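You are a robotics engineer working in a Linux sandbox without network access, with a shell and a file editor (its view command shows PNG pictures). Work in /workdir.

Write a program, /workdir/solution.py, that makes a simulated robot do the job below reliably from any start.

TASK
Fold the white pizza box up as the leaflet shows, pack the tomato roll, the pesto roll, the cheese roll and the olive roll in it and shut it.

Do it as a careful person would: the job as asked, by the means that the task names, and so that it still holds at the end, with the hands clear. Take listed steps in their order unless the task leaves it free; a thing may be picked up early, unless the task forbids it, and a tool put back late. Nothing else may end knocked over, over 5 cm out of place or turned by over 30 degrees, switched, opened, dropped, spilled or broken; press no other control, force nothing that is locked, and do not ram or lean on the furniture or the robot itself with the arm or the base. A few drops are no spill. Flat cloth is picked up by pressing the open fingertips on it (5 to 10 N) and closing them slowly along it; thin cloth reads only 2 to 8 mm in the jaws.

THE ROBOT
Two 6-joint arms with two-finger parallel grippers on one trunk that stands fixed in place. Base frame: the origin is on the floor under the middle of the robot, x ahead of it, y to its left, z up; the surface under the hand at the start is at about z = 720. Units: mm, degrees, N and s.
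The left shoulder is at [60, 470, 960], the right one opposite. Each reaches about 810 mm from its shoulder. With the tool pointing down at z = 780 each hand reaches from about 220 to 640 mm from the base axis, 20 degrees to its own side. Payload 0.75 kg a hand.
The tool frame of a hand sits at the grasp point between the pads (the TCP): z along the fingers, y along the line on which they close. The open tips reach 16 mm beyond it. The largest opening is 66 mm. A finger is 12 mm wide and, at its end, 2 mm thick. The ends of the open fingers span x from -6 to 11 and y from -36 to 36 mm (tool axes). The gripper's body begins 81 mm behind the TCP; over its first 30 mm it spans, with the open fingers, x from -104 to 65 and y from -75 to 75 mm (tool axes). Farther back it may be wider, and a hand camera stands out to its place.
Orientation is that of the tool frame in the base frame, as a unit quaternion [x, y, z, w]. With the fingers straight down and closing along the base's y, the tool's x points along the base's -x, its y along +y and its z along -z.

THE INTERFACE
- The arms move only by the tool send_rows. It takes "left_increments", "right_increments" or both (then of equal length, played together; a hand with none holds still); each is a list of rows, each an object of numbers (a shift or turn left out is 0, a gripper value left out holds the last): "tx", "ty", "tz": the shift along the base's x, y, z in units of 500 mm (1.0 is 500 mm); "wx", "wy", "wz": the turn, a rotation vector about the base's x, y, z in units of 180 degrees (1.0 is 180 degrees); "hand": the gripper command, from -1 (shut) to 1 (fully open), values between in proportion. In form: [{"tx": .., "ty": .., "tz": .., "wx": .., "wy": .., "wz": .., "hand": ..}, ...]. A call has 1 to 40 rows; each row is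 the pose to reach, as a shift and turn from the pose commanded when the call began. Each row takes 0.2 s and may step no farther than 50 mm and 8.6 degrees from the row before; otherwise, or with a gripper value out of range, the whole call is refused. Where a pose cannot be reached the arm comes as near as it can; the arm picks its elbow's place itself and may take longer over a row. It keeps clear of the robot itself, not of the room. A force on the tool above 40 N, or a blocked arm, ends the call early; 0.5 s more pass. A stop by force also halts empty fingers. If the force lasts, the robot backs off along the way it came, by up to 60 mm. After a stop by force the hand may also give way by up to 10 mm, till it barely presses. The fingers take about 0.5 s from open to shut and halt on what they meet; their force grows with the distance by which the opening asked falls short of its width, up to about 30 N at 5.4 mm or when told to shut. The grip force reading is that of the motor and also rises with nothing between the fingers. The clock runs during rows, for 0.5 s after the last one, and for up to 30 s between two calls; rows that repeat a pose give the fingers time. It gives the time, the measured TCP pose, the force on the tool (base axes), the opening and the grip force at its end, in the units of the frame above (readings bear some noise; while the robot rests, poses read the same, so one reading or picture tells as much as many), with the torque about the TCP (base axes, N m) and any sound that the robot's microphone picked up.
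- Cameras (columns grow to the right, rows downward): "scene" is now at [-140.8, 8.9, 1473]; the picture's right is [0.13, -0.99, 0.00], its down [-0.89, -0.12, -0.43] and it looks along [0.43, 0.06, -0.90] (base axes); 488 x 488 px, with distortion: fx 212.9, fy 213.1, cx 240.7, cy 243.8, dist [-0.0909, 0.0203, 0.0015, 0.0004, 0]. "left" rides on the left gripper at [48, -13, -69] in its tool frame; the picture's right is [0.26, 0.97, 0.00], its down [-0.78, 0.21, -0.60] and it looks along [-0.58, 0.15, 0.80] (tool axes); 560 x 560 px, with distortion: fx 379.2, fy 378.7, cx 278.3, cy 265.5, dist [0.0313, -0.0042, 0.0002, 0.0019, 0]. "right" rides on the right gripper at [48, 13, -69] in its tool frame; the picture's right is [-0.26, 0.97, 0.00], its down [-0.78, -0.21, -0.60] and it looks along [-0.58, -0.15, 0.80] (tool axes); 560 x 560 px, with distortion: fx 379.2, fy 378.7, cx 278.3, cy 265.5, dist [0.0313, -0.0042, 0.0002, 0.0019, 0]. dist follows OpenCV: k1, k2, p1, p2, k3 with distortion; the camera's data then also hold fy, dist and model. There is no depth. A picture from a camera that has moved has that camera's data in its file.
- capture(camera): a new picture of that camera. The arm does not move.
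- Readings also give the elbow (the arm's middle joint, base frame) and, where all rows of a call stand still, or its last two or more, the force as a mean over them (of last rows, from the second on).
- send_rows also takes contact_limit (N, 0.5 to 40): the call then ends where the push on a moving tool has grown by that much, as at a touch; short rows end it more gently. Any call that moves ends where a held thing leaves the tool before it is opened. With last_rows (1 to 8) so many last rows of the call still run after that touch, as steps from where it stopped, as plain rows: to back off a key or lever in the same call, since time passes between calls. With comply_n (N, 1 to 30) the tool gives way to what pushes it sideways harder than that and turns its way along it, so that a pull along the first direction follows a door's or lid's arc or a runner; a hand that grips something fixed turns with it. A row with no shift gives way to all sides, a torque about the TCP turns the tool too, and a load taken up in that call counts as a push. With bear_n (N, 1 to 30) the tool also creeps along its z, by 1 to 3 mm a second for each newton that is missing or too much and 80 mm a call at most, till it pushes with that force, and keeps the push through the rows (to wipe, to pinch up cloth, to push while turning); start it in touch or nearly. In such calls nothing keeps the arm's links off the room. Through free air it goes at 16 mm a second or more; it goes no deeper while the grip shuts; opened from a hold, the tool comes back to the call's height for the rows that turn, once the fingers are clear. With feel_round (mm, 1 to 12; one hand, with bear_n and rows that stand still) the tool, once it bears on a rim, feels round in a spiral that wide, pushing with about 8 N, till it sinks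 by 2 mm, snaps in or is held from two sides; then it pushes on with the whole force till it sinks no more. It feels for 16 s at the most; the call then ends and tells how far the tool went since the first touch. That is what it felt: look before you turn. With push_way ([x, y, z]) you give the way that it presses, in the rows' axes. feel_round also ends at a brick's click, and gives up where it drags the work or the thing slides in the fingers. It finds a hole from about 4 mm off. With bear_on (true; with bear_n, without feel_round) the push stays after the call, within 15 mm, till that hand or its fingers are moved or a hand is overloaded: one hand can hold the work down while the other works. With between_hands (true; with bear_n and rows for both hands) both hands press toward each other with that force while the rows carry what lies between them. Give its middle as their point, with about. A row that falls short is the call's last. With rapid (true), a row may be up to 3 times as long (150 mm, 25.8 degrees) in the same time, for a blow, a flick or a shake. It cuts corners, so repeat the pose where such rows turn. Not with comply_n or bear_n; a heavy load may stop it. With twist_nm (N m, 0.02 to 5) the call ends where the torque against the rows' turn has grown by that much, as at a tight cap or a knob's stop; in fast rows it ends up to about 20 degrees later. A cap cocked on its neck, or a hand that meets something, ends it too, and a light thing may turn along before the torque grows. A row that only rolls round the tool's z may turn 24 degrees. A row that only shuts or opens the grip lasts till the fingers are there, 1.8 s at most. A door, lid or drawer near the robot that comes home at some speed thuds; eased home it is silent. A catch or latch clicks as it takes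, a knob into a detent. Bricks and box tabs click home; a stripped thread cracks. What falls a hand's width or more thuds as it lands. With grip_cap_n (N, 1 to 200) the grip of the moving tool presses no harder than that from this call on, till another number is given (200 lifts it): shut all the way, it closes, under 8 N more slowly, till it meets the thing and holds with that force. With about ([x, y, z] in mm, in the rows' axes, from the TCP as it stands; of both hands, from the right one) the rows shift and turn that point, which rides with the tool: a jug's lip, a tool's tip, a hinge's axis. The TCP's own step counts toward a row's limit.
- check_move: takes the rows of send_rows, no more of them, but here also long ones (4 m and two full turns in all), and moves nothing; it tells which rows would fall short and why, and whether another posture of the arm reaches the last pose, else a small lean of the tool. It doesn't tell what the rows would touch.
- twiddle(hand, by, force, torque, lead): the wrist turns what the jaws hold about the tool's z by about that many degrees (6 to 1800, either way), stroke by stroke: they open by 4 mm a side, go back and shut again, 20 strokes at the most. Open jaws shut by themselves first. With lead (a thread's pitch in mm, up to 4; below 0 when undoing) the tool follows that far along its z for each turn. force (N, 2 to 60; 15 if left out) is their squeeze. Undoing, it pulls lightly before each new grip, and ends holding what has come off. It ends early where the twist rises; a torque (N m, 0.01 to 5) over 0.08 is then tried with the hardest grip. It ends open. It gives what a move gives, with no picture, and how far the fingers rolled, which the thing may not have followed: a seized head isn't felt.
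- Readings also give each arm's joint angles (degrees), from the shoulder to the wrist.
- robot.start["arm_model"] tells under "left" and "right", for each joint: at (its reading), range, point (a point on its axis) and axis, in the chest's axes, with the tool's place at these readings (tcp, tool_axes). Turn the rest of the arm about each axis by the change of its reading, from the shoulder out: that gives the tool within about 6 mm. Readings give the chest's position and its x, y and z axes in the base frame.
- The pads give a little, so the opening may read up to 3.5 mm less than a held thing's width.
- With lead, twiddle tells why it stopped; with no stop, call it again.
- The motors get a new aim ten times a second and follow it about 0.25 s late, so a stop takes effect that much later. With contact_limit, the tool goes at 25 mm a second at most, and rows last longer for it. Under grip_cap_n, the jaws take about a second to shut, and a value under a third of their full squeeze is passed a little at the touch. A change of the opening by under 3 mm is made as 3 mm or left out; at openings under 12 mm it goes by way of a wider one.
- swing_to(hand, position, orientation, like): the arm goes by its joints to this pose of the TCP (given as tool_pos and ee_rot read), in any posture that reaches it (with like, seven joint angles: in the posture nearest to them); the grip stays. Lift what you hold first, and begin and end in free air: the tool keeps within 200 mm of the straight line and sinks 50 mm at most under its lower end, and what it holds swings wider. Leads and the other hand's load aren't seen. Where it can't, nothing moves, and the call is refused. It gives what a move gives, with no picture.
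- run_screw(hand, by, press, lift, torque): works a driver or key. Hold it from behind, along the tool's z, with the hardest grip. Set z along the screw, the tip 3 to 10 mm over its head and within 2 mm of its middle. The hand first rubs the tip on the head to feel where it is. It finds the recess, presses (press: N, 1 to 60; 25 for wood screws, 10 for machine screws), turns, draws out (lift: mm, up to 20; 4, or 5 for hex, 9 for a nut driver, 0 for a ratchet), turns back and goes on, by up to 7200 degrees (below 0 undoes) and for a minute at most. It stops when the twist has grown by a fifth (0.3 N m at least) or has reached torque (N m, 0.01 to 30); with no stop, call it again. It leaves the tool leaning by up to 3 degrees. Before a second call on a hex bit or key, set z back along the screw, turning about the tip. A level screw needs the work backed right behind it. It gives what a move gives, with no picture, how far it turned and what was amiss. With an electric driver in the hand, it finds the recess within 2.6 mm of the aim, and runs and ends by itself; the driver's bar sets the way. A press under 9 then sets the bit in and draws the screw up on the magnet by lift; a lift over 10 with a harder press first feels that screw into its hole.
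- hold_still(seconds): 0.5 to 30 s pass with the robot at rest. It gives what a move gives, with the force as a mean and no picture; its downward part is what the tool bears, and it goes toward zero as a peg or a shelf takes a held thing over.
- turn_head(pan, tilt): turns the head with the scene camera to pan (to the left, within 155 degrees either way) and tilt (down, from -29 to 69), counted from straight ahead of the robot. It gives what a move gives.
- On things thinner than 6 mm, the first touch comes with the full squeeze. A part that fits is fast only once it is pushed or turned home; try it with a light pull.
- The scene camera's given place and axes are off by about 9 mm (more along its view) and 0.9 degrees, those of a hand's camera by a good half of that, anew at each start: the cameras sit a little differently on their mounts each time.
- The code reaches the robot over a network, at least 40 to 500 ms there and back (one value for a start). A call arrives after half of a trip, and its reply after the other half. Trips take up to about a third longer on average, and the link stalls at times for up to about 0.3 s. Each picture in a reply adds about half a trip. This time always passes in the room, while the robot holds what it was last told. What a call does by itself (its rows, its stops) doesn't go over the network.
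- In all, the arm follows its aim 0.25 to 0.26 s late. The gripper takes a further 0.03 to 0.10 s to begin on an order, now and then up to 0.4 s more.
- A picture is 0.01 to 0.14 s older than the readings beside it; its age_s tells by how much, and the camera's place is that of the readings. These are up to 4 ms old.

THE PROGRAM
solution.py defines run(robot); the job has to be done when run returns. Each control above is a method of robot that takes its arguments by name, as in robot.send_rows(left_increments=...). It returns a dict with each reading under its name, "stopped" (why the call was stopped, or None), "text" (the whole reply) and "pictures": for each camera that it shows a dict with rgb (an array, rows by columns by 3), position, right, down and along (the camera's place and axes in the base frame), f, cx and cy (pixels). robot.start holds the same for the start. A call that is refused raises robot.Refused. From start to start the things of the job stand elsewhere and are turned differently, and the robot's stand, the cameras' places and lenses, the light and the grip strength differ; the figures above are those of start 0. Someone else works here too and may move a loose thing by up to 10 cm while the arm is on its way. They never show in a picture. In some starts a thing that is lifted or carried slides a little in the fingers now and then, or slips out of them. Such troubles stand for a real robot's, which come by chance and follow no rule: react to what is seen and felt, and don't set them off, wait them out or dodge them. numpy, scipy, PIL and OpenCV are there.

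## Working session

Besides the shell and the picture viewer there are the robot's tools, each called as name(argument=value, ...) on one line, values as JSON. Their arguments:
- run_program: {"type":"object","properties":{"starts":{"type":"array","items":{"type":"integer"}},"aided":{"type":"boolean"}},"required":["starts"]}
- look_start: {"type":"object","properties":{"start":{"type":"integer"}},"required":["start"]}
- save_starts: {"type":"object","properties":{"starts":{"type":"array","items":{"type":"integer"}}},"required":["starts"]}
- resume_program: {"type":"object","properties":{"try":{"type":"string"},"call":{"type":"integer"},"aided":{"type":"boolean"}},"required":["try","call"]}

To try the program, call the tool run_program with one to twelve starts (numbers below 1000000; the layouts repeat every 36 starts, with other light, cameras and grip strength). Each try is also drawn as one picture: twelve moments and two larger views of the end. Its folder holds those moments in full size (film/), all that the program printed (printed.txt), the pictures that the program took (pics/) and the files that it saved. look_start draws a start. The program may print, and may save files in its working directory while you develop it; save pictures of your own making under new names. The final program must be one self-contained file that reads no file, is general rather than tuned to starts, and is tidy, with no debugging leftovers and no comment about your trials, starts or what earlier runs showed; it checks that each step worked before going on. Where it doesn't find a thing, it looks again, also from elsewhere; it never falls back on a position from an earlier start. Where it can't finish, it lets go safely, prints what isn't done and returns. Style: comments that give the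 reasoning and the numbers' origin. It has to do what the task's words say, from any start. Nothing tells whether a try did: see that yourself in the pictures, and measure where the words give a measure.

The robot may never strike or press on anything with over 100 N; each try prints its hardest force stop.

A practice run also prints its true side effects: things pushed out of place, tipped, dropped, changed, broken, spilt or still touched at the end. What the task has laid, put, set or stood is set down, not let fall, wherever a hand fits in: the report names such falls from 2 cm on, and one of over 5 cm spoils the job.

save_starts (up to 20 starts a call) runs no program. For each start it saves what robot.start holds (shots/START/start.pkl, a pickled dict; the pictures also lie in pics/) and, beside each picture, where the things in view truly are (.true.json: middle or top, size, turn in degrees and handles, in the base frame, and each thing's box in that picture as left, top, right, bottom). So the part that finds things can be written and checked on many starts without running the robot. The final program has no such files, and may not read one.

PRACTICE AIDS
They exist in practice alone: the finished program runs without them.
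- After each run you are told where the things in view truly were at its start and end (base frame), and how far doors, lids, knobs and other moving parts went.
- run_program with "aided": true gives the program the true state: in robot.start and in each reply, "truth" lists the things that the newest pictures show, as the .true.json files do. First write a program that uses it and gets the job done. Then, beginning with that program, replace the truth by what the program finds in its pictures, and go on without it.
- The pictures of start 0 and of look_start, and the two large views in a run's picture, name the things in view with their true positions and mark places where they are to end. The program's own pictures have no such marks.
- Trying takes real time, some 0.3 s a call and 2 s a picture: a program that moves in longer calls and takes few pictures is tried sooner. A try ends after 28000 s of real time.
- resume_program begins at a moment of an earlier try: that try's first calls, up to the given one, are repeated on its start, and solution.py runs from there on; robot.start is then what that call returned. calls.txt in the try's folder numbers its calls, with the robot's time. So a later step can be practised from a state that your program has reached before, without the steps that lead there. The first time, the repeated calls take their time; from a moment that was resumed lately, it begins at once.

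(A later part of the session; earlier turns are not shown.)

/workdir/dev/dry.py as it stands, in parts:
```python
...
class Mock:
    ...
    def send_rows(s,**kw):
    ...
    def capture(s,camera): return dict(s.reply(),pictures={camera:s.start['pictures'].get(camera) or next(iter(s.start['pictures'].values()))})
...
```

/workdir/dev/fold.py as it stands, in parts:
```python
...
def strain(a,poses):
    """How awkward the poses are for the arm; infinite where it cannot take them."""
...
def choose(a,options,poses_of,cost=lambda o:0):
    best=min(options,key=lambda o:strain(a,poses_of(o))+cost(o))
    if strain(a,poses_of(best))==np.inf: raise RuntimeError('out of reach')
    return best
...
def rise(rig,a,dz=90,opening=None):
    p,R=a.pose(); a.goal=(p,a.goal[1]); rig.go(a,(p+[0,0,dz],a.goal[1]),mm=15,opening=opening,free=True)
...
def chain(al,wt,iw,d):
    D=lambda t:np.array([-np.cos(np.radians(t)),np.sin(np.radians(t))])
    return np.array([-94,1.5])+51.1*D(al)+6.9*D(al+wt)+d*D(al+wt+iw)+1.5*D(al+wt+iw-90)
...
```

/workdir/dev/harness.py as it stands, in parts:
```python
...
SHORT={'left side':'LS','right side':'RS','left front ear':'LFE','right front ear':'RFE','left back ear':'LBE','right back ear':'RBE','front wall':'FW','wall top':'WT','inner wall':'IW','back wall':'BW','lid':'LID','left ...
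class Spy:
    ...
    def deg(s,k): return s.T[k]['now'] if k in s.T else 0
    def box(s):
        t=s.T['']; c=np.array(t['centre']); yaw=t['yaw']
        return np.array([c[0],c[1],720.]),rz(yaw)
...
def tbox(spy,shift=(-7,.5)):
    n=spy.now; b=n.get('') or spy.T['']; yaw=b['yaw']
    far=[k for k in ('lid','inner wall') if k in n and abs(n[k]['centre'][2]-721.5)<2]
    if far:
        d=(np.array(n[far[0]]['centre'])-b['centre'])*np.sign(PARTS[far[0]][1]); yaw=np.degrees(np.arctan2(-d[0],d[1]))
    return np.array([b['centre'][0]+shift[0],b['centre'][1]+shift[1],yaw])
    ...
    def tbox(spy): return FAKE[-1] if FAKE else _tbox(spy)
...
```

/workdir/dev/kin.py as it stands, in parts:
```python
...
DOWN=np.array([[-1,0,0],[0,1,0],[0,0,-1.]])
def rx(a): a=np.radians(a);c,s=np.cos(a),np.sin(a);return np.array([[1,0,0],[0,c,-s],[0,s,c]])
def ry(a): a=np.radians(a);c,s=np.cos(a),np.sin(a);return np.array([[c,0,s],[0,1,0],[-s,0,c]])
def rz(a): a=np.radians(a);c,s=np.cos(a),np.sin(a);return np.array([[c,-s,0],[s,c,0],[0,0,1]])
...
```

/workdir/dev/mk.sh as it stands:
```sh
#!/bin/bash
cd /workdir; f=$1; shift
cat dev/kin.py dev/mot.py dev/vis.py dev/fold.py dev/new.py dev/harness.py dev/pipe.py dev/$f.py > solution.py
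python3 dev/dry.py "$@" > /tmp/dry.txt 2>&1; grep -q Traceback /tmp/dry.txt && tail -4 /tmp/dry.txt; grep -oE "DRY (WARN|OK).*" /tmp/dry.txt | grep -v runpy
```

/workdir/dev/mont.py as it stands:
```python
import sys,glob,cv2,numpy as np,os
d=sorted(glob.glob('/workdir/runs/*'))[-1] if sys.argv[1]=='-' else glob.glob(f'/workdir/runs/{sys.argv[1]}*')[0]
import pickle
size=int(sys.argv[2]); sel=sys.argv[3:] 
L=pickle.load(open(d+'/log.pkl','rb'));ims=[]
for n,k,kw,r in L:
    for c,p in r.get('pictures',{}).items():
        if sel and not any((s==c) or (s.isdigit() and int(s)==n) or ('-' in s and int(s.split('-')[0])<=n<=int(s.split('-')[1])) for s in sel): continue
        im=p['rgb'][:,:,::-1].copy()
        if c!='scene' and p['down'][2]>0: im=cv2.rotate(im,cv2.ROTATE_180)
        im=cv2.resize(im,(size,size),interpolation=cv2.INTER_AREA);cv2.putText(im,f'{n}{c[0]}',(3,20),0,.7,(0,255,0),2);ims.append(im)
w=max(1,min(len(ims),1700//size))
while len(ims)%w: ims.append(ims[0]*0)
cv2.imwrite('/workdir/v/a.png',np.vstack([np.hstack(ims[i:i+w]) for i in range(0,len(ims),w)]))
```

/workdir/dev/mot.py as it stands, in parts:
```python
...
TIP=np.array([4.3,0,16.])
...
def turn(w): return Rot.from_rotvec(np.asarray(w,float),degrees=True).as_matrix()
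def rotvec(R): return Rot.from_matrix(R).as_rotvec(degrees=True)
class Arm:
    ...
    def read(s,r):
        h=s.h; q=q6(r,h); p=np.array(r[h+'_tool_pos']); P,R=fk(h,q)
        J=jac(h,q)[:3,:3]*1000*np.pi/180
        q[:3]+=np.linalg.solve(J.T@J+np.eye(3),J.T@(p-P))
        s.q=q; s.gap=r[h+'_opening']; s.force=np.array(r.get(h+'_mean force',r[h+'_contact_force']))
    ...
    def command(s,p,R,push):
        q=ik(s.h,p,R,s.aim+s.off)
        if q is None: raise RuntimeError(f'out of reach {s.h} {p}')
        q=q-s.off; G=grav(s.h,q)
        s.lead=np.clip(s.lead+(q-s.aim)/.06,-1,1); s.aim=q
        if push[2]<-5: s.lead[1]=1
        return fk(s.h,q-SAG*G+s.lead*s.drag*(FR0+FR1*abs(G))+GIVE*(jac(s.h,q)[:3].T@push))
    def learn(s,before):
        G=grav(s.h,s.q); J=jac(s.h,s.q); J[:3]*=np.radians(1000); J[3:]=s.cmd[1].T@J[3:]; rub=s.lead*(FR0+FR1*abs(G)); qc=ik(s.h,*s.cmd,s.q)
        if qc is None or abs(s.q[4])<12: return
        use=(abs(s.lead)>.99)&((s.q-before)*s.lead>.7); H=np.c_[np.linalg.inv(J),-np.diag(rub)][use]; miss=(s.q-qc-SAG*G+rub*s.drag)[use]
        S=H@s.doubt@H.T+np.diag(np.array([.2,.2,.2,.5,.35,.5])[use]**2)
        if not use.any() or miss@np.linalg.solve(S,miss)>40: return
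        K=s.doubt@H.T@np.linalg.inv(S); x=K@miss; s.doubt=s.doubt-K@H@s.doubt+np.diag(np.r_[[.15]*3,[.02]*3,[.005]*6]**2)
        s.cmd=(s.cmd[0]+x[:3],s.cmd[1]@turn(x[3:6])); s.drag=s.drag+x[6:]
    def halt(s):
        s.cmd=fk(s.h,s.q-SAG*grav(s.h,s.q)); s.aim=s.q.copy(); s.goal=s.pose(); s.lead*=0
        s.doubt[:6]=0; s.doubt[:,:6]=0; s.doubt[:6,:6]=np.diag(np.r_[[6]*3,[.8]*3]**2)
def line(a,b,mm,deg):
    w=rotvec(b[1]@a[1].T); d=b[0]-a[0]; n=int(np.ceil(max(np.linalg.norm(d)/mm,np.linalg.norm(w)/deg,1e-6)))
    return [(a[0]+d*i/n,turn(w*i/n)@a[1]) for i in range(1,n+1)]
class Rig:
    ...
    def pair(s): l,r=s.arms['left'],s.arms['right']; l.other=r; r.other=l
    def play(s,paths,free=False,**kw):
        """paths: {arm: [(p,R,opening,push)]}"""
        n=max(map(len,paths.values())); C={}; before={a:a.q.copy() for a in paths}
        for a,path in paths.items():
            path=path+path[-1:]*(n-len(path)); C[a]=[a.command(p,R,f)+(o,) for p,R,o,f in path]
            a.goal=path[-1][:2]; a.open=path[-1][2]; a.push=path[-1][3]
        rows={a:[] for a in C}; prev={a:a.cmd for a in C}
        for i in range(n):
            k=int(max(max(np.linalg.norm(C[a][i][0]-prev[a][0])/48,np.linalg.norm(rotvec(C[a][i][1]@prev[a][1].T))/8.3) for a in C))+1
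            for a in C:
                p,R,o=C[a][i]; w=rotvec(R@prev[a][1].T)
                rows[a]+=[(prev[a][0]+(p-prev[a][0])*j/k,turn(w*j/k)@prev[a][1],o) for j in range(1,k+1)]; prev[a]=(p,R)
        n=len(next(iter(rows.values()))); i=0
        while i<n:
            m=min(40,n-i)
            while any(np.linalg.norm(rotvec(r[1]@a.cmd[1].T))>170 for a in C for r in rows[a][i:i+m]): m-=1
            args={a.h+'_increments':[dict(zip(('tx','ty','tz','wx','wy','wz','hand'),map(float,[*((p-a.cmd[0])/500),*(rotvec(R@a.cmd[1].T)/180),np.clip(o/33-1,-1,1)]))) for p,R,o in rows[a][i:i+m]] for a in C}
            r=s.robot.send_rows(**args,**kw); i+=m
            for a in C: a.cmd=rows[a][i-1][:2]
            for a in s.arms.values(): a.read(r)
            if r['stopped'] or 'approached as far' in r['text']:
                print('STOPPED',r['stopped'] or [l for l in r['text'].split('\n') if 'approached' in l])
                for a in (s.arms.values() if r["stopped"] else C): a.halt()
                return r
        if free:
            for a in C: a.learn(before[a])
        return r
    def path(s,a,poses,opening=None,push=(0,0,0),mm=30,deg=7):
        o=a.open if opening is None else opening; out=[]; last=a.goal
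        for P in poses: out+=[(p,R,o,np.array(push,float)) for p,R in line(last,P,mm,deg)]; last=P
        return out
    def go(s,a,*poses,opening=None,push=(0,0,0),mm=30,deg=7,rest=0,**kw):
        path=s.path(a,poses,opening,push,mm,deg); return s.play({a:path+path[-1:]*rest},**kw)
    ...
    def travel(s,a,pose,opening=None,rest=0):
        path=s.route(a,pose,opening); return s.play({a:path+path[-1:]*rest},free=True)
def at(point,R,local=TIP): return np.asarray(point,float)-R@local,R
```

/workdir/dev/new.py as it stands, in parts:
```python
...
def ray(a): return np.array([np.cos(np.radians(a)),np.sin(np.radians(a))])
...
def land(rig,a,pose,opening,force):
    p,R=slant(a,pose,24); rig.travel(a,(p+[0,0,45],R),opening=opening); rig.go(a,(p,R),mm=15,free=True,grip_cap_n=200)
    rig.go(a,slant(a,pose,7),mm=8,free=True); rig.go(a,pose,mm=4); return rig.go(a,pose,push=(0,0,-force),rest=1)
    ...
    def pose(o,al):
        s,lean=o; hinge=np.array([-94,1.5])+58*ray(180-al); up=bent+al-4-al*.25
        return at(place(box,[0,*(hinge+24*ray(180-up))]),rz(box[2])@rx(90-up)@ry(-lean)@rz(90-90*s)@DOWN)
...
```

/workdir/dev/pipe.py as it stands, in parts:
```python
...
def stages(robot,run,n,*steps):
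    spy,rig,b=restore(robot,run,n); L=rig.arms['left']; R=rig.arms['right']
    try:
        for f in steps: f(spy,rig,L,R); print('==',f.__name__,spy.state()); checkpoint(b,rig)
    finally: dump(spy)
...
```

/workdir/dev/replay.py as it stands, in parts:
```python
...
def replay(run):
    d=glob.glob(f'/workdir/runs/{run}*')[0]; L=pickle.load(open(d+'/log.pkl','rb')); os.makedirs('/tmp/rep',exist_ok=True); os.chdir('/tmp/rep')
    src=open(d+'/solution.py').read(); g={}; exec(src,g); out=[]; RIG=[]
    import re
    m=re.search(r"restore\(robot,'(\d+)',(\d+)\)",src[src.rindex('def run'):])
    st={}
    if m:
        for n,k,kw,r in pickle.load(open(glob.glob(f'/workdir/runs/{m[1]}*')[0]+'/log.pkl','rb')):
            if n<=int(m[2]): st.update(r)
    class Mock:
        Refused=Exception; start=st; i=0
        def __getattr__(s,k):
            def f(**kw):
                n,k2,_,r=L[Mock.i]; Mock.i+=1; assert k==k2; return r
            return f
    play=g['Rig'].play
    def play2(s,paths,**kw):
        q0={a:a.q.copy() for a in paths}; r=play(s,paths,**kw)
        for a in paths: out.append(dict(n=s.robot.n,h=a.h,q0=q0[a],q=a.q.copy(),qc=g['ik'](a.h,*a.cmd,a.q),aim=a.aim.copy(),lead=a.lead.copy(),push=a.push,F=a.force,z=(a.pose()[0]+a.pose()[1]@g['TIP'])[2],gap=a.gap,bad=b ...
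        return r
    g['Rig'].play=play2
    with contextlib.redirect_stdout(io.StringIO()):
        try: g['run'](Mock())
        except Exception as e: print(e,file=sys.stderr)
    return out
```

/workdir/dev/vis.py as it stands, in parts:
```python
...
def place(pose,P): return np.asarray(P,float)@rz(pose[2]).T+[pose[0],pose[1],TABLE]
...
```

View /workdir/runs/047_start35/film.png

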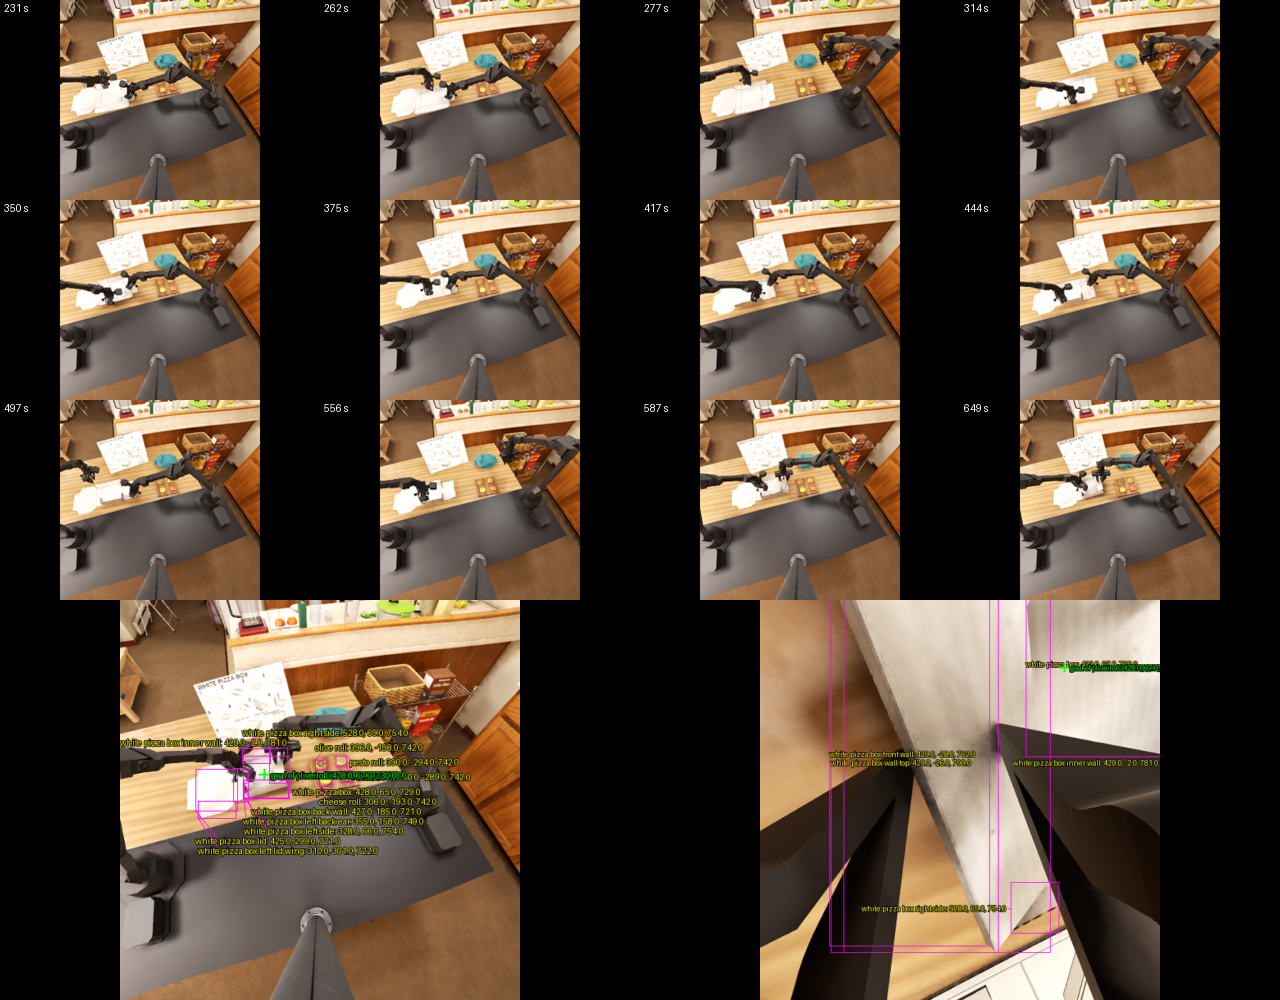

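```bash
cd /workdir && cat >> dev/new.py <<'E'
def roll_front(rig,a,box,bent,note=print):
    """Waypoints: tag, inner tip (v,z), lean, gap, push (v,z), dwell."""
    edge=chain(0,0,bent,49.5); under=min(edge[1]-3,9); W=[]
    def press(al,wt,iw,d,lean,g,f,tag=None,dwell=0): W.append((tag,chain(al,wt,iw,d),lean,g,f*ray(90-al-wt-iw),dwell))
    def pinch(wt,iw,d,z,f,tag=None):
        I=chain(90,wt,iw,d); w=I-[-95.5,z]; W.append((tag,I,np.degrees(np.arctan2(w[1],w[0])),np.hypot(*w),np.array(f),0))
    W+=[(None,edge-[12,under],40,0,np.zeros(2),0),('under',edge-[-4,under],40,0,np.zeros(2),0)]
    for al,k in ((8,1),(16,1),(25,.9),(35,.7),(45,.4)): W.append((f'a{al}' if al in(16,45) else None,chain(al,6,bent+10,47)-[0,under*k],40,0,ray(90-al),0))
    press(58,6,bent+10,36,40,0,1); press(72,6,bent+8,24,40,5,1.5,'a72'); press(82,5,bent+4,14,40,10,2); press(89,5,bent+3,10,40,15,3,'a89')
    press(90,25,bent+12,10,40,20,6,'t25'); press(90,50,bent+12,10,40,25,6,'t50'); press(90,70,bent+10,10,40,30,7); press(90,88,bent,10,40,34,10,'t88',4)
    pinch(88,25,16,27,(1,-5),'i25'); pinch(88,40,22,24,(1,-4),'i40'); pinch(88,55,26,21,(0,-3),'i55'); pinch(86,70,29,19,(0,-2),'i70'); pinch(72,95,30,18,(0,0),'i80'); pinch(62,114,30,19,(0,0),'i86')
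    def poses(o):
        s,side=o; return [at(place(box,[0,*I]),rz(box[2])@rx(lean)@ry(-side*max(0,1-lean/46))@rz(90-90*s)@DOWN,TIP+[0,s*g/2,0]) for _,I,lean,g,_,_ in W]
    o=choose(a,[(s,l) for s in (1,-1) for l in (0,10,20)],poses,lambda o:abs(o[1])/3); P=poses(o); print(o,[(round(w[2]),round(w[3])) for w in W[-6:]])
    rig.travel(a,(P[0][0]+[0,0,70],P[0][1]),opening=0); rig.go(a,P[0],mm=15,free=True,grip_cap_n=200); rows=[]
    for i in range(1,len(W)):
        sub=line(P[i-1],P[i],6,5); f=rz(box[2])@[0,*W[i][4]]
        rows+=[q+(W[i-1][3]+(W[i][3]-W[i-1][3])*(j+1)/len(sub),f) for j,q in enumerate(sub)]
        if W[i][0]:
            rig.play({a:rows}); rows=[]
            if W[i][5]: rig.robot.hold_still(seconds=W[i][5])
            note(W[i][0])
    R=P[-1][1]; rig.go(a,a.goal,opening=0,rest=3); note('shut')
    rig.go(a,at(place(box,[0,-90.5,22]),rz(box[2])@ry(-o[1])@rz(90-90*o[0])@DOWN),push=(0,0,-8),rest=2); note('down')
E
cat >> dev/pipe.py <<'E'
def tips(spy,a,b):
    def note(tag):
        p,R=a.pose(); T=sorted([((p+R@(TIP+[0,s*a.gap/2,0])-place(b,[0,0,0]))@rz(b[2]))[1:].round().tolist() for s in (-1,1)])
        print(spy.n,tag,f"g{a.gap:.0f} S{spy.last[a.h+'_grasp_force']:.0f}",T,a.force.round(),*[f"{SHORT[k]}{spy.deg(k):.0f}" for k in ('front wall','wall top','inner wall','left side','left front ear')],spy.T['']['centre'][1])
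    return note
def st_roll(spy,rig,L,R): b=tbox(spy); roll_front(rig,R,b,14,tips(spy,R,b)); spy.capture(camera='right')
E
cat > dev/e23.py <<'E'
def run(robot): stages(robot,'046',242,st_roll)
E
dev/mk.sh e23 046 242
```

```text
DRY OK 20 calls 28 s
```

resume_program(try="046_start35", call=242, aided=true)

```text
start 35: the program ran to its end; ended at 612 s after 20 calls; force stops 0; side effects: pizza box front is still touched; pizza box inner is still touched; picture: runs/048_start35/film.png
truly, at the start (base frame, mm): white pizza box middle [417.0, 109.0, 721.0], turned 4.0 degrees; tomato roll middle [300.0, -289.0, 742.0], turned 177.0 degrees; white pizza box inside top [417.0, 111.0, 723.0], turned 4.0 degrees; pesto roll middle [390.0, -294.0, 742.0], turned -103.0 degrees; cheese roll middle [306.0, -193.0, 742.0], turned -23.0 degrees; olive roll middle [396.0, -198.0, 742.0], turned 57.0 degrees; white pizza box left side middle [293.0, 100.0, 721.0], turned to 0.0 degrees (shut 90.0, open 0.0); white pizza box left front ear middle [302.0, -19.0, 721.0], turned to -0.0 degrees (shut 90.0, open 0.0); white pizza box front wall middle [426.0, -10.0, 721.0], turned to -0.0 degrees (shut 90.0, open 0.0); white pizza box wall top middle [428.0, -39.0, 721.0], turned to -0.0 degrees (shut 90.0, open 0.0); white pizza box inner wall middle [430.0, -67.0, 721.0], turned to -0.0 degrees (shut 90.0, open 0.0); white pizza box left back ear middle [284.0, 219.0, 721.0], turned to 0.0 degrees (shut 90.0, open 0.0); white pizza box back wall middle [409.0, 229.0, 721.0], turned to -0.0 degrees (shut 90.0, open 0.0); serving board middle [348.0, -243.0, 726.0], turned 177.0 degrees; white pizza box right side middle [542.0, 119.0, 721.0],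 turned to 0.0 degrees (shut 90.0, open 0.0); white pizza box right front ear middle [550.0, -1.0, 721.0], turned to -0.0 degrees (shut 90.0, open 0.0)
truly, at the end (base frame, mm): white pizza box middle [426.0, 74.0, 721.0], turned 0.0 degrees; tomato roll middle [300.0, -289.0, 742.0], turned 177.0 degrees; white pizza box inside top [426.0, 75.0, 723.0], turned 0.0 degrees; pesto roll middle [390.0, -294.0, 742.0], turned -103.0 degrees; cheese roll middle [306.0, -193.0, 742.0], turned -23.0 degrees; olive roll middle [396.0, -198.0, 742.0], turned 57.0 degrees; white pizza box inner wall middle [427.0, -6.0, 748.0], turned to 63.1 degrees (shut 90.0, open 0.0); white pizza box front wall middle [427.0, -21.0, 747.0], turned to 88.8 degrees (shut 90.0, open 0.0); white pizza box wall top middle [427.0, -18.0, 772.0], turned to 96.5 degrees (shut 90.0, open 0.0); white pizza box back wall middle [426.0, 193.0, 721.0], turned to 0.0 degrees (shut 90.0, open 0.0); white pizza box right front ear middle [496.0, -17.0, 747.0], turned to 89.5 degrees (shut 90.0, open 0.0); white pizza box left back ear middle [356.0, 165.0, 747.0], turned to 88.1 degrees (shut 90.0, open 0.0); white pizza box left side middle [327.0, 73.0, 747.0], turned to 90.0 degrees (shut 90.0, open 0.0); white pizza box right side middle [525.0, 74.0, 747.0], turned to 90.0 degrees (shut 90.0, open 0.0); white pizza box lid middle [426.0, 308.0, 721.0], turned to -0.0 degrees (shut 90.0, open 0.0); white pizza box left lid wing middle [311.0, 311.0, 722.0], turned to 0.1 degrees (shut 90.0, open 0.0)
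truly, parts that move: white pizza box left side turns from 90 (shut) to 0 (open) degrees: 0 at the start, 0 to 143.4 on the way, 90 at the end; white pizza box left front ear turns from 90 (shut) to 0 (open) degrees: -0 at the start, -20.4 to 150.3 on the way, 89.5 at the end; white pizza box front wall turns from 90 (shut) to 0 (open) degrees: -0 at the start, -1.6 to 90.8 on the way, 88.8 at the end; white pizza box wall top turns from 90 (shut) to 0 (open) degrees: -0 at the start, -0.3 to 97.1 on the way, 96.5 at the end; white pizza box inner wall turns from 90 (shut) to 0 (open) degrees: -0 at the start, -0 to 63.1 on the way, 63.1 at the end; white pizza box left back ear turns from 90 (shut) to 0 (open) degrees: 0 at the start, -16.9 to 157.8 on the way, 88.1 at the end; white pizza box back wall turns from 90 (shut) to 0 (open) degrees: -0 at the start, -1.2 to 0.2 on the way, 0 at the end; white pizza box right side turns from 90 (shut) to 0 (open) degrees: 0 at the start, 0 to 145.6 on the way, 90 at the end
(1, 0) [(41, 32), (32, 31), (25, 28), (21, 23), (26, 18), (32, 13)]
245 under g0 S18 [[-198.0, 2.0], [-198.0, 2.0]] [-13. -12.   9.] FW0 WT-0 IW12 LS86 LFE87 78.0
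246 a16 g0 S18 [[-181.0, 44.0], [-181.0, 44.0]] [ -4.  -4. -10.] FW13 WT9 IW26 LS86 LFE87 78.0
247 a45 g0 S18 [[-147.0, 86.0], [-147.0, 86.0]] [ -2.  -3. -11.] FW43 WT9 IW26 LS86 LFE87 78.0
248 a72 g5 S0 [[-112.0, 79.0], [-108.0, 82.0]] [-12. -14.   6.] FW71 WT8 IW24 LS86 LFE87 78.0
249 a89 g15 S0 [[-99.0, 62.0], [-88.0, 72.0]] [-11. -14.   6.] FW90 WT6 IW21 LS86 LFE90 78.0
250 t25 g18 S1 [[-96.0, 57.0], [-83.0, 69.0]] [-12. -15.  12.] FW91 WT13 IW29 LS86 LFE91 78.0
251 t50 g26 S2 [[-96.0, 47.0], [-77.0, 64.0]] [-11. -14.  14.] FW91 WT30 IW32 LS86 LFE96 78.0
253 t88 g36 S5 [[-105.0, 29.0], [-77.0, 52.0]] [10.  9. 12.] FW84 WT76 IW32 LS87 LFE89 78.0
254 i25 g33 S3 [[-94.0, 27.0], [-69.0, 48.0]] [-12. -13.  13.] FW91 WT82 IW27 LS88 LFE95 78.0
STOPPED stopped in row 2 (right hand): the held thing left the tool; the commanded pose is now the measured one
255 i40 g32 S2 [[-94.0, 25.0], [-67.0, 42.0]] [-5. -6.  1.] FW90 WT93 IW26 LS90 LFE92 79.0
STOPPED stopped in row 2 (right hand): the held thing left the tool; the commanded pose is now the measured one
256 i55 g29 S2 [[-94.0, 21.0], [-68.0, 33.0]] [-4. -4.  2.] FW88 WT96 IW42 LS90 LFE90 79.0
257 i70 g25 S2 [[-94.0, 18.0], [-71.0, 27.0]] [-11. -12.   9.] FW89 WT97 IW54 LS90 LFE90 80.0
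258 i80 g21 S11 [[-96.0, 17.0], [-77.0, 26.0]] [15. 19. -8.] FW89 WT97 IW62 LS90 LFE90 77.0
259 i86 g22 S22 [[-97.0, 17.0], [-78.0, 29.0]] [15. 20. -8.] FW89 WT97 IW62 LS90 LFE90 75.0
260 shut g22 S22 [[-98.0, 17.0], [-79.0, 29.0]] [15. 19. -8.] FW89 WT96 IW62 LS90 LFE90 75.0
261 down g20 S21 [[-100.0, 19.0], [-79.0, 19.0]] [-13. -18.  12.] FW89 WT97 IW63 LS90 LFE90 74.0
== st_roll box [426.0, 74.0, 721.0] y0 t0 IW63 FW89 WT97 RFE90 LFE90 LBE88 RBE89 LS90 RS90
checkpoint 262
```

```bash
cd /workdir && python3 - <<'E'
s=open('dev/mot.py').read()
a=s.index("    def play(s,paths"); b=s.index("    def path(s,a")
s=s[:a]+'''    def send(s,paths,**kw):
        """Returns the last reply and how many points of the paths were reached."""
        C={a:[a.command(p,R,f)+(o,) for p,R,o,f in path] for a,path in paths.items()}
        rows={a:[] for a in C}; prev={a:a.cmd for a in C}; point=[]
        for i in range(len(next(iter(C.values())))):
            k=int(max(max(np.linalg.norm(C[a][i][0]-prev[a][0])/48,np.linalg.norm(rotvec(C[a][i][1]@prev[a][1].T))/8.3) for a in C))+1; point+=[i]*k
            for a in C:
                p,R,o=C[a][i]; w=rotvec(R@prev[a][1].T)
                rows[a]+=[(prev[a][0]+(p-prev[a][0])*j/k,turn(w*j/k)@prev[a][1],o) for j in range(1,k+1)]; prev[a]=(p,R)
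        i=0
        while i<len(point):
            m=min(40,len(point)-i)
            while any(np.linalg.norm(rotvec(r[1]@a.cmd[1].T))>170 for a in C for r in rows[a][i:i+m]): m-=1
            args={a.h+'_increments':[dict(zip(('tx','ty','tz','wx','wy','wz','hand'),map(float,[*((p-a.cmd[0])/500),*(rotvec(R@a.cmd[1].T)/180),np.clip(o/33-1,-1,1)]))) for p,R,o in rows[a][i:i+m]] for a in C}
            r=s.robot.send_rows(**args,**kw)
            for a in C: a.cmd=rows[a][i+m-1][:2]
            for a in s.arms.values(): a.read(r)
            if r['stopped'] or 'approached as far' in r['text']:
                print('STOPPED',(r['stopped'] or [l for l in r['text'].split('\\n') if 'approached' in l][0])[:75])
                for a in (s.arms.values() if r['stopped'] else C): a.halt()
                row=re.search(r'row (\\d+)',r['stopped'] or '')
                return r,point[i+min(m,int(row[1]) if row else m)-1]
            i+=m
        return r,None
    def play(s,paths,free=False,**kw):
        """paths: {arm: [(p,R,opening,push)]}"""
        n=max(map(len,paths.values())); paths={a:p+p[-1:]*(n-len(p)) for a,p in paths.items()}; before={a:a.q.copy() for a in paths}
        holding={a:a.goal+(a.open,a.push) for a in s.arms.values() if a not in paths and a.push.any()}
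        for _ in range(12):
            for a,path in paths.items(): a.goal=path[-1][:2]; a.open,a.push=path[-1][2:]
            r,i=s.send(paths,**kw)
            if i is None: break
            free=False
            if 'held thing left' not in (r['stopped'] or ''):
                for a in paths: a.push=np.zeros(3)
                if holding: s.play({a:[w,w] for a,w in holding.items()})
                break
            paths={a:p[i:] for a,p in paths.items()}; n=len(next(iter(paths.values()))); paths.update({a:[w]*n for a,w in holding.items()})
        if free:
            for a in paths: a.learn(before[a])
        return r
'''+s[b:]
s="import re\n"+s
open('dev/mot.py','w').write(s)
s=open('dev/new.py').read()
a=s.index("    pinch(88,25,16,27"); b=s.index("    def poses(o):\n        s,side=o; return [at(place(box,[0,*I])")
s=s[:a]+"    pinch(90,25,16,27,(1,-5)); pinch(94,35,24,25,(1,-4),'i35'); pinch(95,46,32,21,(0,-3)); pinch(95,54,40,14,(0,-3),'i54'); W.append(('low',np.array([-65.,6]),0,30.5,np.array([0,-2]),0))\n"+s[b:]
a=s.index("    R=P[-1][1]; rig.go(a,a.goal,opening=0,rest=3); note('shut')")
s=s[:a]+'''    R=P[-1][1]
    for g,z in ((26,6),(20,6.5),(14,7),(8,8)):
        rig.go(a,at(place(box,[0,-95.5+max(g,10)/2,z]),R),opening=g if g>8 else 0,rest=2); note(f'g{g}')
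'''
open('dev/new.py','w').write(s)
E
dev/mk.sh e23 046 242
```

```text
DRY OK 19 calls 28 s
```

resume_program(try="046_start35", call=242, aided=true)

```text
start 35: the program ran to its end; ended at 614 s after 21 calls; force stops 0; side effects: pizza box is still touched; pizza box front is still touched; pizza box inner is still touched; pizza box back is still touched; picture: runs/049_start35/film.png
truly, at the start (base frame, mm): white pizza box middle [417.0, 109.0, 721.0], turned 4.0 degrees; tomato roll middle [300.0, -289.0, 742.0], turned 177.0 degrees; white pizza box inside top [417.0, 111.0, 723.0], turned 4.0 degrees; pesto roll middle [390.0, -294.0, 742.0], turned -103.0 degrees; cheese roll middle [306.0, -193.0, 742.0], turned -23.0 degrees; olive roll middle [396.0, -198.0, 742.0], turned 57.0 degrees; white pizza box left side middle [293.0, 100.0, 721.0], turned to 0.0 degrees (shut 90.0, open 0.0); white pizza box left front ear middle [302.0, -19.0, 721.0], turned to -0.0 degrees (shut 90.0, open 0.0); white pizza box front wall middle [426.0, -10.0, 721.0], turned to -0.0 degrees (shut 90.0, open 0.0); white pizza box wall top middle [428.0, -39.0, 721.0], turned to -0.0 degrees (shut 90.0, open 0.0); white pizza box inner wall middle [430.0, -67.0, 721.0], turned to -0.0 degrees (shut 90.0, open 0.0); white pizza box left back ear middle [284.0, 219.0, 721.0], turned to 0.0 degrees (shut 90.0, open 0.0); white pizza box back wall middle [409.0, 229.0, 721.0], turned to -0.0 degrees (shut 90.0, open 0.0); serving board middle [348.0, -243.0, 726.0], turned 177.0 degrees; white pizza box right side middle [542.0, 119.0, 721.0], turned to 0.0 degrees (shut 90.0, open 0.0); white pizza box right front ear middle [550.0, -1.0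, 721.0], turned to -0.0 degrees (shut 90.0, open 0.0)
truly, at the end (base frame, mm): white pizza box middle [426.0, 76.0, 721.0], turned 0.0 degrees; tomato roll middle [300.0, -289.0, 742.0], turned 177.0 degrees; white pizza box inside top [426.0, 78.0, 723.0], turned 0.0 degrees; pesto roll middle [390.0, -294.0, 742.0], turned -103.0 degrees; cheese roll middle [306.0, -193.0, 742.0], turned -23.0 degrees; olive roll middle [396.0, -198.0, 742.0], turned 57.0 degrees; white pizza box front wall middle [426.0, -18.0, 747.0], turned to 90.0 degrees (shut 90.0, open 0.0); white pizza box inner wall middle [426.0, -12.0, 750.0], turned to 109.3 degrees (shut 90.0, open 0.0); white pizza box wall top middle [426.0, -15.0, 774.0], turned to 70.8 degrees (shut 90.0, open 0.0); white pizza box back wall middle [426.0, 196.0, 721.0], turned to 0.0 degrees (shut 90.0, open 0.0); white pizza box right front ear middle [495.0, -15.0, 747.0], turned to 89.6 degrees (shut 90.0, open 0.0); white pizza box left back ear middle [355.0, 168.0, 747.0], turned to 88.1 degrees (shut 90.0, open 0.0); white pizza box right side middle [525.0, 76.0, 747.0], turned to 89.9 degrees (shut 90.0, open 0.0); white pizza box left side middle [327.0, 76.0, 747.0], turned to 89.7 degrees (shut 90.0, open 0.0); white pizza box lid middle [426.0, 310.0, 722.0], turned to -0.0 degrees (shut 90.0, open 0.0); white pizza box right lid wing middle [541.0, 314.0, 722.0], turned to 0.0 degrees (shut 90.0, open 0.0)
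truly, parts that move: white pizza box left side turns from 90 (shut) to 0 (open) degrees: 0 at the start, 0 to 90.3 on the way, 89.7 at the end; white pizza box left front ear turns from 90 (shut) to 0 (open) degrees: -0 at the start, -0 to -0 on the way, -0 at the end; white pizza box front wall turns from 90 (shut) to 0 (open) degrees: -0 at the start, -0.1 to 90.8 on the way, 90 at the end; white pizza box wall top turns from 90 (shut) to 0 (open) degrees: -0 at the start, -0.2 to 97.8 on the way, 70.8 at the end; white pizza box inner wall turns from 90 (shut) to 0 (open) degrees: -0 at the start, -0 to 109.3 on the way, 109.3 at the end; white pizza box left back ear turns from 90 (shut) to 0 (open) degrees: 0 at the start, 0 to 88.1 on the way, 88.1 at the end; white pizza box back wall turns from 90 (shut) to 0 (open) degrees: -0 at the start, -0 to 0.2 on the way, 0 at the end; white pizza box right side turns from 90 (shut) to 0 (open) degrees: 0 at the start, 0 to 90.3 on the way, 89.9 at the end
(1, 10) [(40, 34), (41, 31), (25, 31), (13, 31), (8, 31), (0, 30)]
245 under g0 S18 [[-198.0, 2.0], [-198.0, 2.0]] [-13. -11.   9.] FW0 WT-0 IW13 LS86 LFE0 78.0
246 a16 g0 S18 [[-182.0, 43.0], [-182.0, 43.0]] [ -4.  -4. -10.] FW13 WT8 IW26 LS86 LFE0 78.0
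247 a45 g0 S18 [[-147.0, 86.0], [-147.0, 86.0]] [ -2.  -3. -11.] FW43 WT9 IW26 LS86 LFE0 78.0
248 a72 g5 S0 [[-112.0, 78.0], [-108.0, 82.0]] [-12. -14.   6.] FW71 WT8 IW24 LS86 LFE0 78.0
249 a89 g15 S0 [[-101.0, 62.0], [-90.0, 72.0]] [-10. -13.   6.] FW89 WT6 IW21 LS86 LFE0 78.0
250 t25 g19 S1 [[-97.0, 57.0], [-82.0, 69.0]] [-11. -14.  13.] FW91 WT13 IW30 LS86 LFE0 78.0
251 t50 g26 S2 [[-97.0, 48.0], [-77.0, 64.0]] [-10. -13.  14.] FW91 WT30 IW32 LS86 LFE0 78.0
253 t88 g37 S5 [[-106.0, 29.0], [-78.0, 53.0]] [ 9.  8. 12.] FW84 WT76 IW32 LS87 LFE0 78.0
STOPPED stopped in row 6 (right hand): the held thing left the tool; the commanded 
255 i35 g30 S3 [[-95.0, 25.0], [-68.0, 38.0]] [13. 11.  5.] FW90 WT97 IW31 LS90 LFE0 79.0
256 i54 g30 S2 [[-94.0, 15.0], [-65.0, 20.0]] [-12. -18.  10.] FW90 WT98 IW50 LS90 LFE0 79.0
257 low g30 S2 [[-94.0, 5.0], [-65.0, 5.0]] [-13. -22.   8.] FW90 WT98 IW58 LS90 LFE0 79.0
STOPPED stopped in row 3 (right hand): the held thing left the tool; the commanded 
259 g26 g24 S15 [[-95.0, 4.0], [-71.0, 4.0]] [14. 24. -9.] FW89 WT89 IW73 LS90 LFE0 79.0
260 g20 g22 S10 [[-97.0, 4.0], [-74.0, 4.0]] [18. 30. -4.] FW89 WT87 IW77 LS90 LFE0 77.0
261 g14 g17 S10 [[-97.0, 4.0], [-81.0, 4.0]] [17. 28. -4.] FW89 WT75 IW96 LS90 LFE0 76.0
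262 g8 g8 S19 [[-97.0, 3.0], [-88.0, 3.0]] [15. 23. -3.] FW90 WT71 IW109 LS90 LFE0 76.0
== st_roll box [426.0, 76.0, 721.0] y0 t0 FW90 IW109 WT71 RFE90 LBE88 RS90 LS90
checkpoint 263
```

```bash
cd /workdir && cat >> dev/pipe.py <<'E'
def st_press(spy,rig,L,R):
    b=tbox(spy); note=tips(spy,R,b)
    rig.go(R,R.goal,opening=18,rest=3); note('open'); spy.hold_still(seconds=3); note('wait'); rise(rig,R,70); note('up'); spy.capture(camera='right')
    P=at(place(b,[0,-91,56]),rz(b[2]+90)@DOWN); P=min((at(place(b,[0,-91,56]),rz(b[2]+k)@DOWN) for k in (90,-90)),key=lambda P:strain(R,[P]))
    rig.travel(R,(P[0]+[0,0,25],P[1]),opening=60); rig.go(R,(P[0]+[0,0,6],P[1]),mm=8,free=True); rig.go(R,P,mm=3); note('touch')
    for f in (5,10,15,20): rig.go(R,(P[0]-[0,0,2],P[1]),push=(0,0,-f),rest=2); note(f'press{f}')
    rise(rig,R,50); note('free'); spy.capture(camera='right')
E
cat > dev/e23.py <<'E'
def run(robot): stages(robot,'049',263,st_press)
E
dev/mk.sh e23 049 263
```

```text
DRY OK 13 calls 16 s
```

resume_program(try="049_start35", call=263, aided=true)

```text
start 35: the program ran to its end; ended at 636 s after 13 calls; force stops 0; side effects: pizza box is still touched; pizza box back is still touched; picture: runs/050_start35/film.png
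truly, at the start (base frame, mm): white pizza box middle [417.0, 109.0, 721.0], turned 4.0 degrees; tomato roll middle [300.0, -289.0, 742.0], turned 177.0 degrees; white pizza box inside top [417.0, 111.0, 723.0], turned 4.0 degrees; pesto roll middle [390.0, -294.0, 742.0], turned -103.0 degrees; cheese roll middle [306.0, -193.0, 742.0], turned -23.0 degrees; olive roll middle [396.0, -198.0, 742.0], turned 57.0 degrees; white pizza box left side middle [293.0, 100.0, 721.0], turned to 0.0 degrees (shut 90.0, open 0.0); white pizza box left front ear middle [302.0, -19.0, 721.0], turned to -0.0 degrees (shut 90.0, open 0.0); white pizza box front wall middle [426.0, -10.0, 721.0], turned to -0.0 degrees (shut 90.0, open 0.0); white pizza box wall top middle [428.0, -39.0, 721.0], turned to -0.0 degrees (shut 90.0, open 0.0); white pizza box inner wall middle [430.0, -67.0, 721.0], turned to -0.0 degrees (shut 90.0, open 0.0); white pizza box left back ear middle [284.0, 219.0, 721.0], turned to 0.0 degrees (shut 90.0, open 0.0); white pizza box back wall middle [409.0, 229.0, 721.0], turned to -0.0 degrees (shut 90.0, open 0.0); serving board middle [348.0, -243.0, 726.0], turned 177.0 degrees; white pizza box right side middle [542.0, 119.0, 721.0], turned to 0.0 degrees (shut 90.0, open 0.0); white pizza box right front ear middle [550.0, -1.0, 721.0], turned to -0.0 degrees (shut 90.0, open 0.0)
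truly, at the end (base frame, mm): white pizza box middle [426.0, 76.0, 721.0], turned 0.0 degrees; tomato roll middle [300.0, -289.0, 742.0], turned 177.0 degrees; white pizza box inside top [426.0, 78.0, 723.0], turned 0.0 degrees; pesto roll middle [390.0, -294.0, 742.0], turned -103.0 degrees; cheese roll middle [306.0, -193.0, 742.0], turned -23.0 degrees; olive roll middle [396.0, -198.0, 742.0], turned 57.0 degrees; white pizza box back wall middle [426.0, 196.0, 721.0], turned to 0.0 degrees (shut 90.0, open 0.0); white pizza box wall top middle [426.0, -15.0, 774.0], turned to 69.8 degrees (shut 90.0, open 0.0); white pizza box left back ear middle [355.0, 168.0, 748.0], turned to 88.1 degrees (shut 90.0, open 0.0); white pizza box inner wall middle [426.0, -11.0, 750.0], turned to 107.8 degrees (shut 90.0, open 0.0); white pizza box front wall middle [426.0, -18.0, 747.0], turned to 89.7 degrees (shut 90.0, open 0.0); white pizza box right front ear middle [496.0, -15.0, 748.0], turned to 89.6 degrees (shut 90.0, open 0.0); white pizza box left side middle [326.0, 76.0, 747.0], turned to 88.3 degrees (shut 90.0, open 0.0); white pizza box right side middle [526.0, 76.0, 747.0], turned to 88.3 degrees (shut 90.0, open 0.0); white pizza box lid middle [426.0, 310.0, 722.0], turned to -0.0 degrees (shut 90.0, open 0.0); white pizza box left lid wing middle [312.0, 314.0, 722.0], turned to 0.1 degrees (shut 90.0, open 0.0)
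truly, parts that move: white pizza box left side turns from 90 (shut) to 0 (open) degrees: 0 at the start, 0 to 90.3 on the way, 88.3 at the end; white pizza box left front ear turns from 90 (shut) to 0 (open) degrees: -0 at the start, -0 to -0 on the way, -0 at the end; white pizza box front wall turns from 90 (shut) to 0 (open) degrees: -0 at the start, -0.1 to 90.8 on the way, 89.7 at the end; white pizza box wall top turns from 90 (shut) to 0 (open) degrees: -0 at the start, -0.2 to 97.8 on the way, 69.8 at the end; white pizza box inner wall turns from 90 (shut) to 0 (open) degrees: -0 at the start, -0 to 109.3 on the way, 107.8 at the end; white pizza box left back ear turns from 90 (shut) to 0 (open) degrees: 0 at the start, 0 to 88.1 on the way, 88.1 at the end; white pizza box back wall turns from 90 (shut) to 0 (open) degrees: -0 at the start, -0 to 0.2 on the way, 0 at the end; white pizza box right side turns from 90 (shut) to 0 (open) degrees: 0 at the start, 0 to 90.3 on the way, 88.3 at the end
264 open g18 S0 [[-102.0, 5.0], [-83.0, 5.0]] [16. 25. -9.] FW90 WT70 IW109 LS90 LFE0 76.0
265 wait g18 S0 [[-102.0, 5.0], [-83.0, 5.0]] [16. 25. -9.] FW90 WT70 IW108 LS90 LFE0 76.0
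266 up g18 S0 [[-101.0, 75.0], [-83.0, 75.0]] [ 6.  8. -8.] FW90 WT70 IW108 LS90 LFE0 76.0
270 touch g60 S0 [[-95.0, 55.0], [-94.0, 55.0]] [-15. -18.   7.] FW90 WT70 IW108 LS90 LFE0 76.0
271 press5 g59 S0 [[-94.0, 54.0], [-94.0, 55.0]] [-15. -19.  15.] FW90 WT70 IW108 LS88 LFE0 76.0
272 press10 g59 S0 [[-94.0, 54.0], [-94.0, 55.0]] [ -8. -10.  18.] FW90 WT70 IW108 LS88 LFE0 76.0
273 press15 g59 S0 [[-94.0, 54.0], [-94.0, 55.0]] [ -9. -12.  22.] FW90 WT70 IW108 LS88 LFE0 76.0
274 press20 g59 S0 [[-94.0, 54.0], [-94.0, 55.0]] [ -8. -11.  25.] FW90 WT70 IW108 LS88 LFE0 76.0
275 free g60 S0 [[-91.0, 106.0], [-91.0, 106.0]] [-2. -2. -9.] FW90 WT70 IW108 LS88 LFE0 76.0
== st_press box [426.0, 76.0, 721.0] y0 t0 WT70 LBE88 IW108 FW90 RFE90 LS88 RS88
checkpoint 276
```

```bash
cd /workdir && cat >> dev/pipe.py <<'E'
def st_press2(spy,rig,L,R):
    b=tbox(spy); note=tips(spy,R,b)
    for v in (-89,-85):
        P=min((at(place(b,[0,v,56]),rz(b[2]+k)@DOWN) for k in (90,-90)),key=lambda P:strain(R,[P]))
        land(rig,R,P,60,4); note('touch')
        for f in (10,18): rig.go(R,(P[0]-[0,0,2],P[1]),push=(0,0,-f),rest=2); note(f'press{f}')
        spy.capture(camera='right'); spy.hold_still(seconds=5); note('dwell')
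        rise(rig,R,50); note('free'); spy.capture(camera='right')
E
cat > dev/e23.py <<'E'
def run(robot): stages(robot,'050',276,st_press2)
E
dev/mk.sh e23 050 276
```

```text
DRY OK 22 calls 20 s
```

resume_program(try="050_start35", call=276, aided=true)

```text
start 35: the program ran to its end; ended at 672 s after 22 calls; force stops 0; side effects: pizza box is still touched; pizza box back is still touched; picture: runs/051_start35/film.png
truly, at the start (base frame, mm): white pizza box middle [417.0, 109.0, 721.0], turned 4.0 degrees; tomato roll middle [300.0, -289.0, 742.0], turned 177.0 degrees; white pizza box inside top [417.0, 111.0, 723.0], turned 4.0 degrees; pesto roll middle [390.0, -294.0, 742.0], turned -103.0 degrees; cheese roll middle [306.0, -193.0, 742.0], turned -23.0 degrees; olive roll middle [396.0, -198.0, 742.0], turned 57.0 degrees; white pizza box left side middle [293.0, 100.0, 721.0], turned to 0.0 degrees (shut 90.0, open 0.0); white pizza box left front ear middle [302.0, -19.0, 721.0], turned to -0.0 degrees (shut 90.0, open 0.0); white pizza box front wall middle [426.0, -10.0, 721.0], turned to -0.0 degrees (shut 90.0, open 0.0); white pizza box wall top middle [428.0, -39.0, 721.0], turned to -0.0 degrees (shut 90.0, open 0.0); white pizza box inner wall middle [430.0, -67.0, 721.0], turned to -0.0 degrees (shut 90.0, open 0.0); white pizza box left back ear middle [284.0, 219.0, 721.0], turned to 0.0 degrees (shut 90.0, open 0.0); white pizza box back wall middle [409.0, 229.0, 721.0], turned to -0.0 degrees (shut 90.0, open 0.0); serving board middle [348.0, -243.0, 726.0], turned 177.0 degrees; white pizza box right side middle [542.0, 119.0, 721.0], turned to 0.0 degrees (shut 90.0, open 0.0); white pizza box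 right front ear middle [550.0, -1.0, 721.0], turned to -0.0 degrees (shut 90.0, open 0.0)
truly, at the end (base frame, mm): white pizza box middle [426.0, 75.0, 721.0], turned 0.0 degrees; tomato roll middle [300.0, -289.0, 742.0], turned 177.0 degrees; white pizza box inside top [426.0, 77.0, 723.0], turned 0.0 degrees; pesto roll middle [390.0, -294.0, 742.0], turned -103.0 degrees; cheese roll middle [306.0, -193.0, 742.0], turned -23.0 degrees; olive roll middle [396.0, -198.0, 742.0], turned 57.0 degrees; white pizza box back wall middle [426.0, 195.0, 721.0], turned to 0.0 degrees (shut 90.0, open 0.0); white pizza box wall top middle [426.0, -16.0, 774.0], turned to 70.0 degrees (shut 90.0, open 0.0); white pizza box left back ear middle [355.0, 167.0, 748.0], turned to 88.1 degrees (shut 90.0, open 0.0); white pizza box inner wall middle [426.0, -11.0, 750.0], turned to 106.5 degrees (shut 90.0, open 0.0); white pizza box front wall middle [426.0, -19.0, 747.0], turned to 89.6 degrees (shut 90.0, open 0.0); white pizza box left side middle [326.0, 76.0, 747.0], turned to 88.3 degrees (shut 90.0, open 0.0); white pizza box right side middle [526.0, 75.0, 747.0], turned to 88.3 degrees (shut 90.0, open 0.0); white pizza box right front ear middle [496.0, -16.0, 748.0], turned to 89.6 degrees (shut 90.0, open 0.0); white pizza box lid middle [426.0, 310.0, 721.0], turned to -0.0 degrees (shut 90.0, open 0.0); white pizza box left lid wing middle [312.0, 313.0, 722.0], turned to 0.1 degrees (shut 90.0, open 0.0)
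truly, parts that move: white pizza box left side turns from 90 (shut) to 0 (open) degrees: 0 at the start, 0 to 89.7 on the way, 88.3 at the end; white pizza box left front ear turns from 90 (shut) to 0 (open) degrees: -0 at the start, -0 to -0 on the way, -0 at the end; white pizza box front wall turns from 90 (shut) to 0 (open) degrees: -0 at the start, -0 to 90 on the way, 89.6 at the end; white pizza box wall top turns from 90 (shut) to 0 (open) degrees: -0 at the start, -0 to 70.8 on the way, 70 at the end; white pizza box inner wall turns from 90 (shut) to 0 (open) degrees: -0 at the start, -0 to 109.3 on the way, 106.5 at the end; white pizza box left back ear turns from 90 (shut) to 0 (open) degrees: 0 at the start, 0 to 88.1 on the way, 88.1 at the end; white pizza box back wall turns from 90 (shut) to 0 (open) degrees: -0 at the start, -0 to -0 on the way, 0 at the end; white pizza box right side turns from 90 (shut) to 0 (open) degrees: 0 at the start, 0 to 89.9 on the way, 88.3 at the end
281 touch g59 S0 [[-88.0, 55.0], [-88.0, 55.0]] [15. 19. 15.] FW90 WT70 IW108 LS88 LFE0 76.0
282 press10 g59 S0 [[-88.0, 55.0], [-88.0, 55.0]] [ 9. 11. 20.] FW90 WT70 IW107 LS88 LFE0 76.0
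283 press18 g59 S0 [[-88.0, 55.0], [-88.0, 55.0]] [ 5.  6. 22.] FW90 WT70 IW107 LS88 LFE0 76.0
285 dwell g59 S0 [[-88.0, 55.0], [-88.0, 55.0]] [ 5.  6. 22.] FW90 WT70 IW107 LS88 LFE0 76.0
286 free g60 S0 [[-86.0, 106.0], [-86.0, 106.0]] [-2. -2. -9.] FW90 WT70 IW107 LS88 LFE0 76.0
292 touch g59 S0 [[-84.0, 55.0], [-84.0, 55.0]] [-3. -3. 11.] FW90 WT70 IW107 LS88 LFE0 76.0
293 press10 g59 S0 [[-84.0, 55.0], [-84.0, 55.0]] [15. 20. 19.] FW90 WT70 IW107 LS88 LFE0 76.0
294 press18 g59 S0 [[-84.0, 54.0], [-84.0, 55.0]] [-3. -3. 22.] FW90 WT70 IW106 LS88 LFE0 76.0
296 dwell g59 S0 [[-84.0, 54.0], [-84.0, 55.0]] [-3. -3. 22.] FW90 WT70 IW106 LS88 LFE0 76.0
297 free g60 S0 [[-82.0, 108.0], [-82.0, 108.0]] [ 0. -1. -9.] FW90 WT70 IW106 LS88 LFE0 75.0
== st_press2 box [426.0, 75.0, 721.0] y0 t0 WT70 LBE88 IW106 FW90 LS88 RS88 RFE90
checkpoint 298
```

```bash
cd /workdir && python3 dev/mont.py - 420
```

```text
(no output)
```

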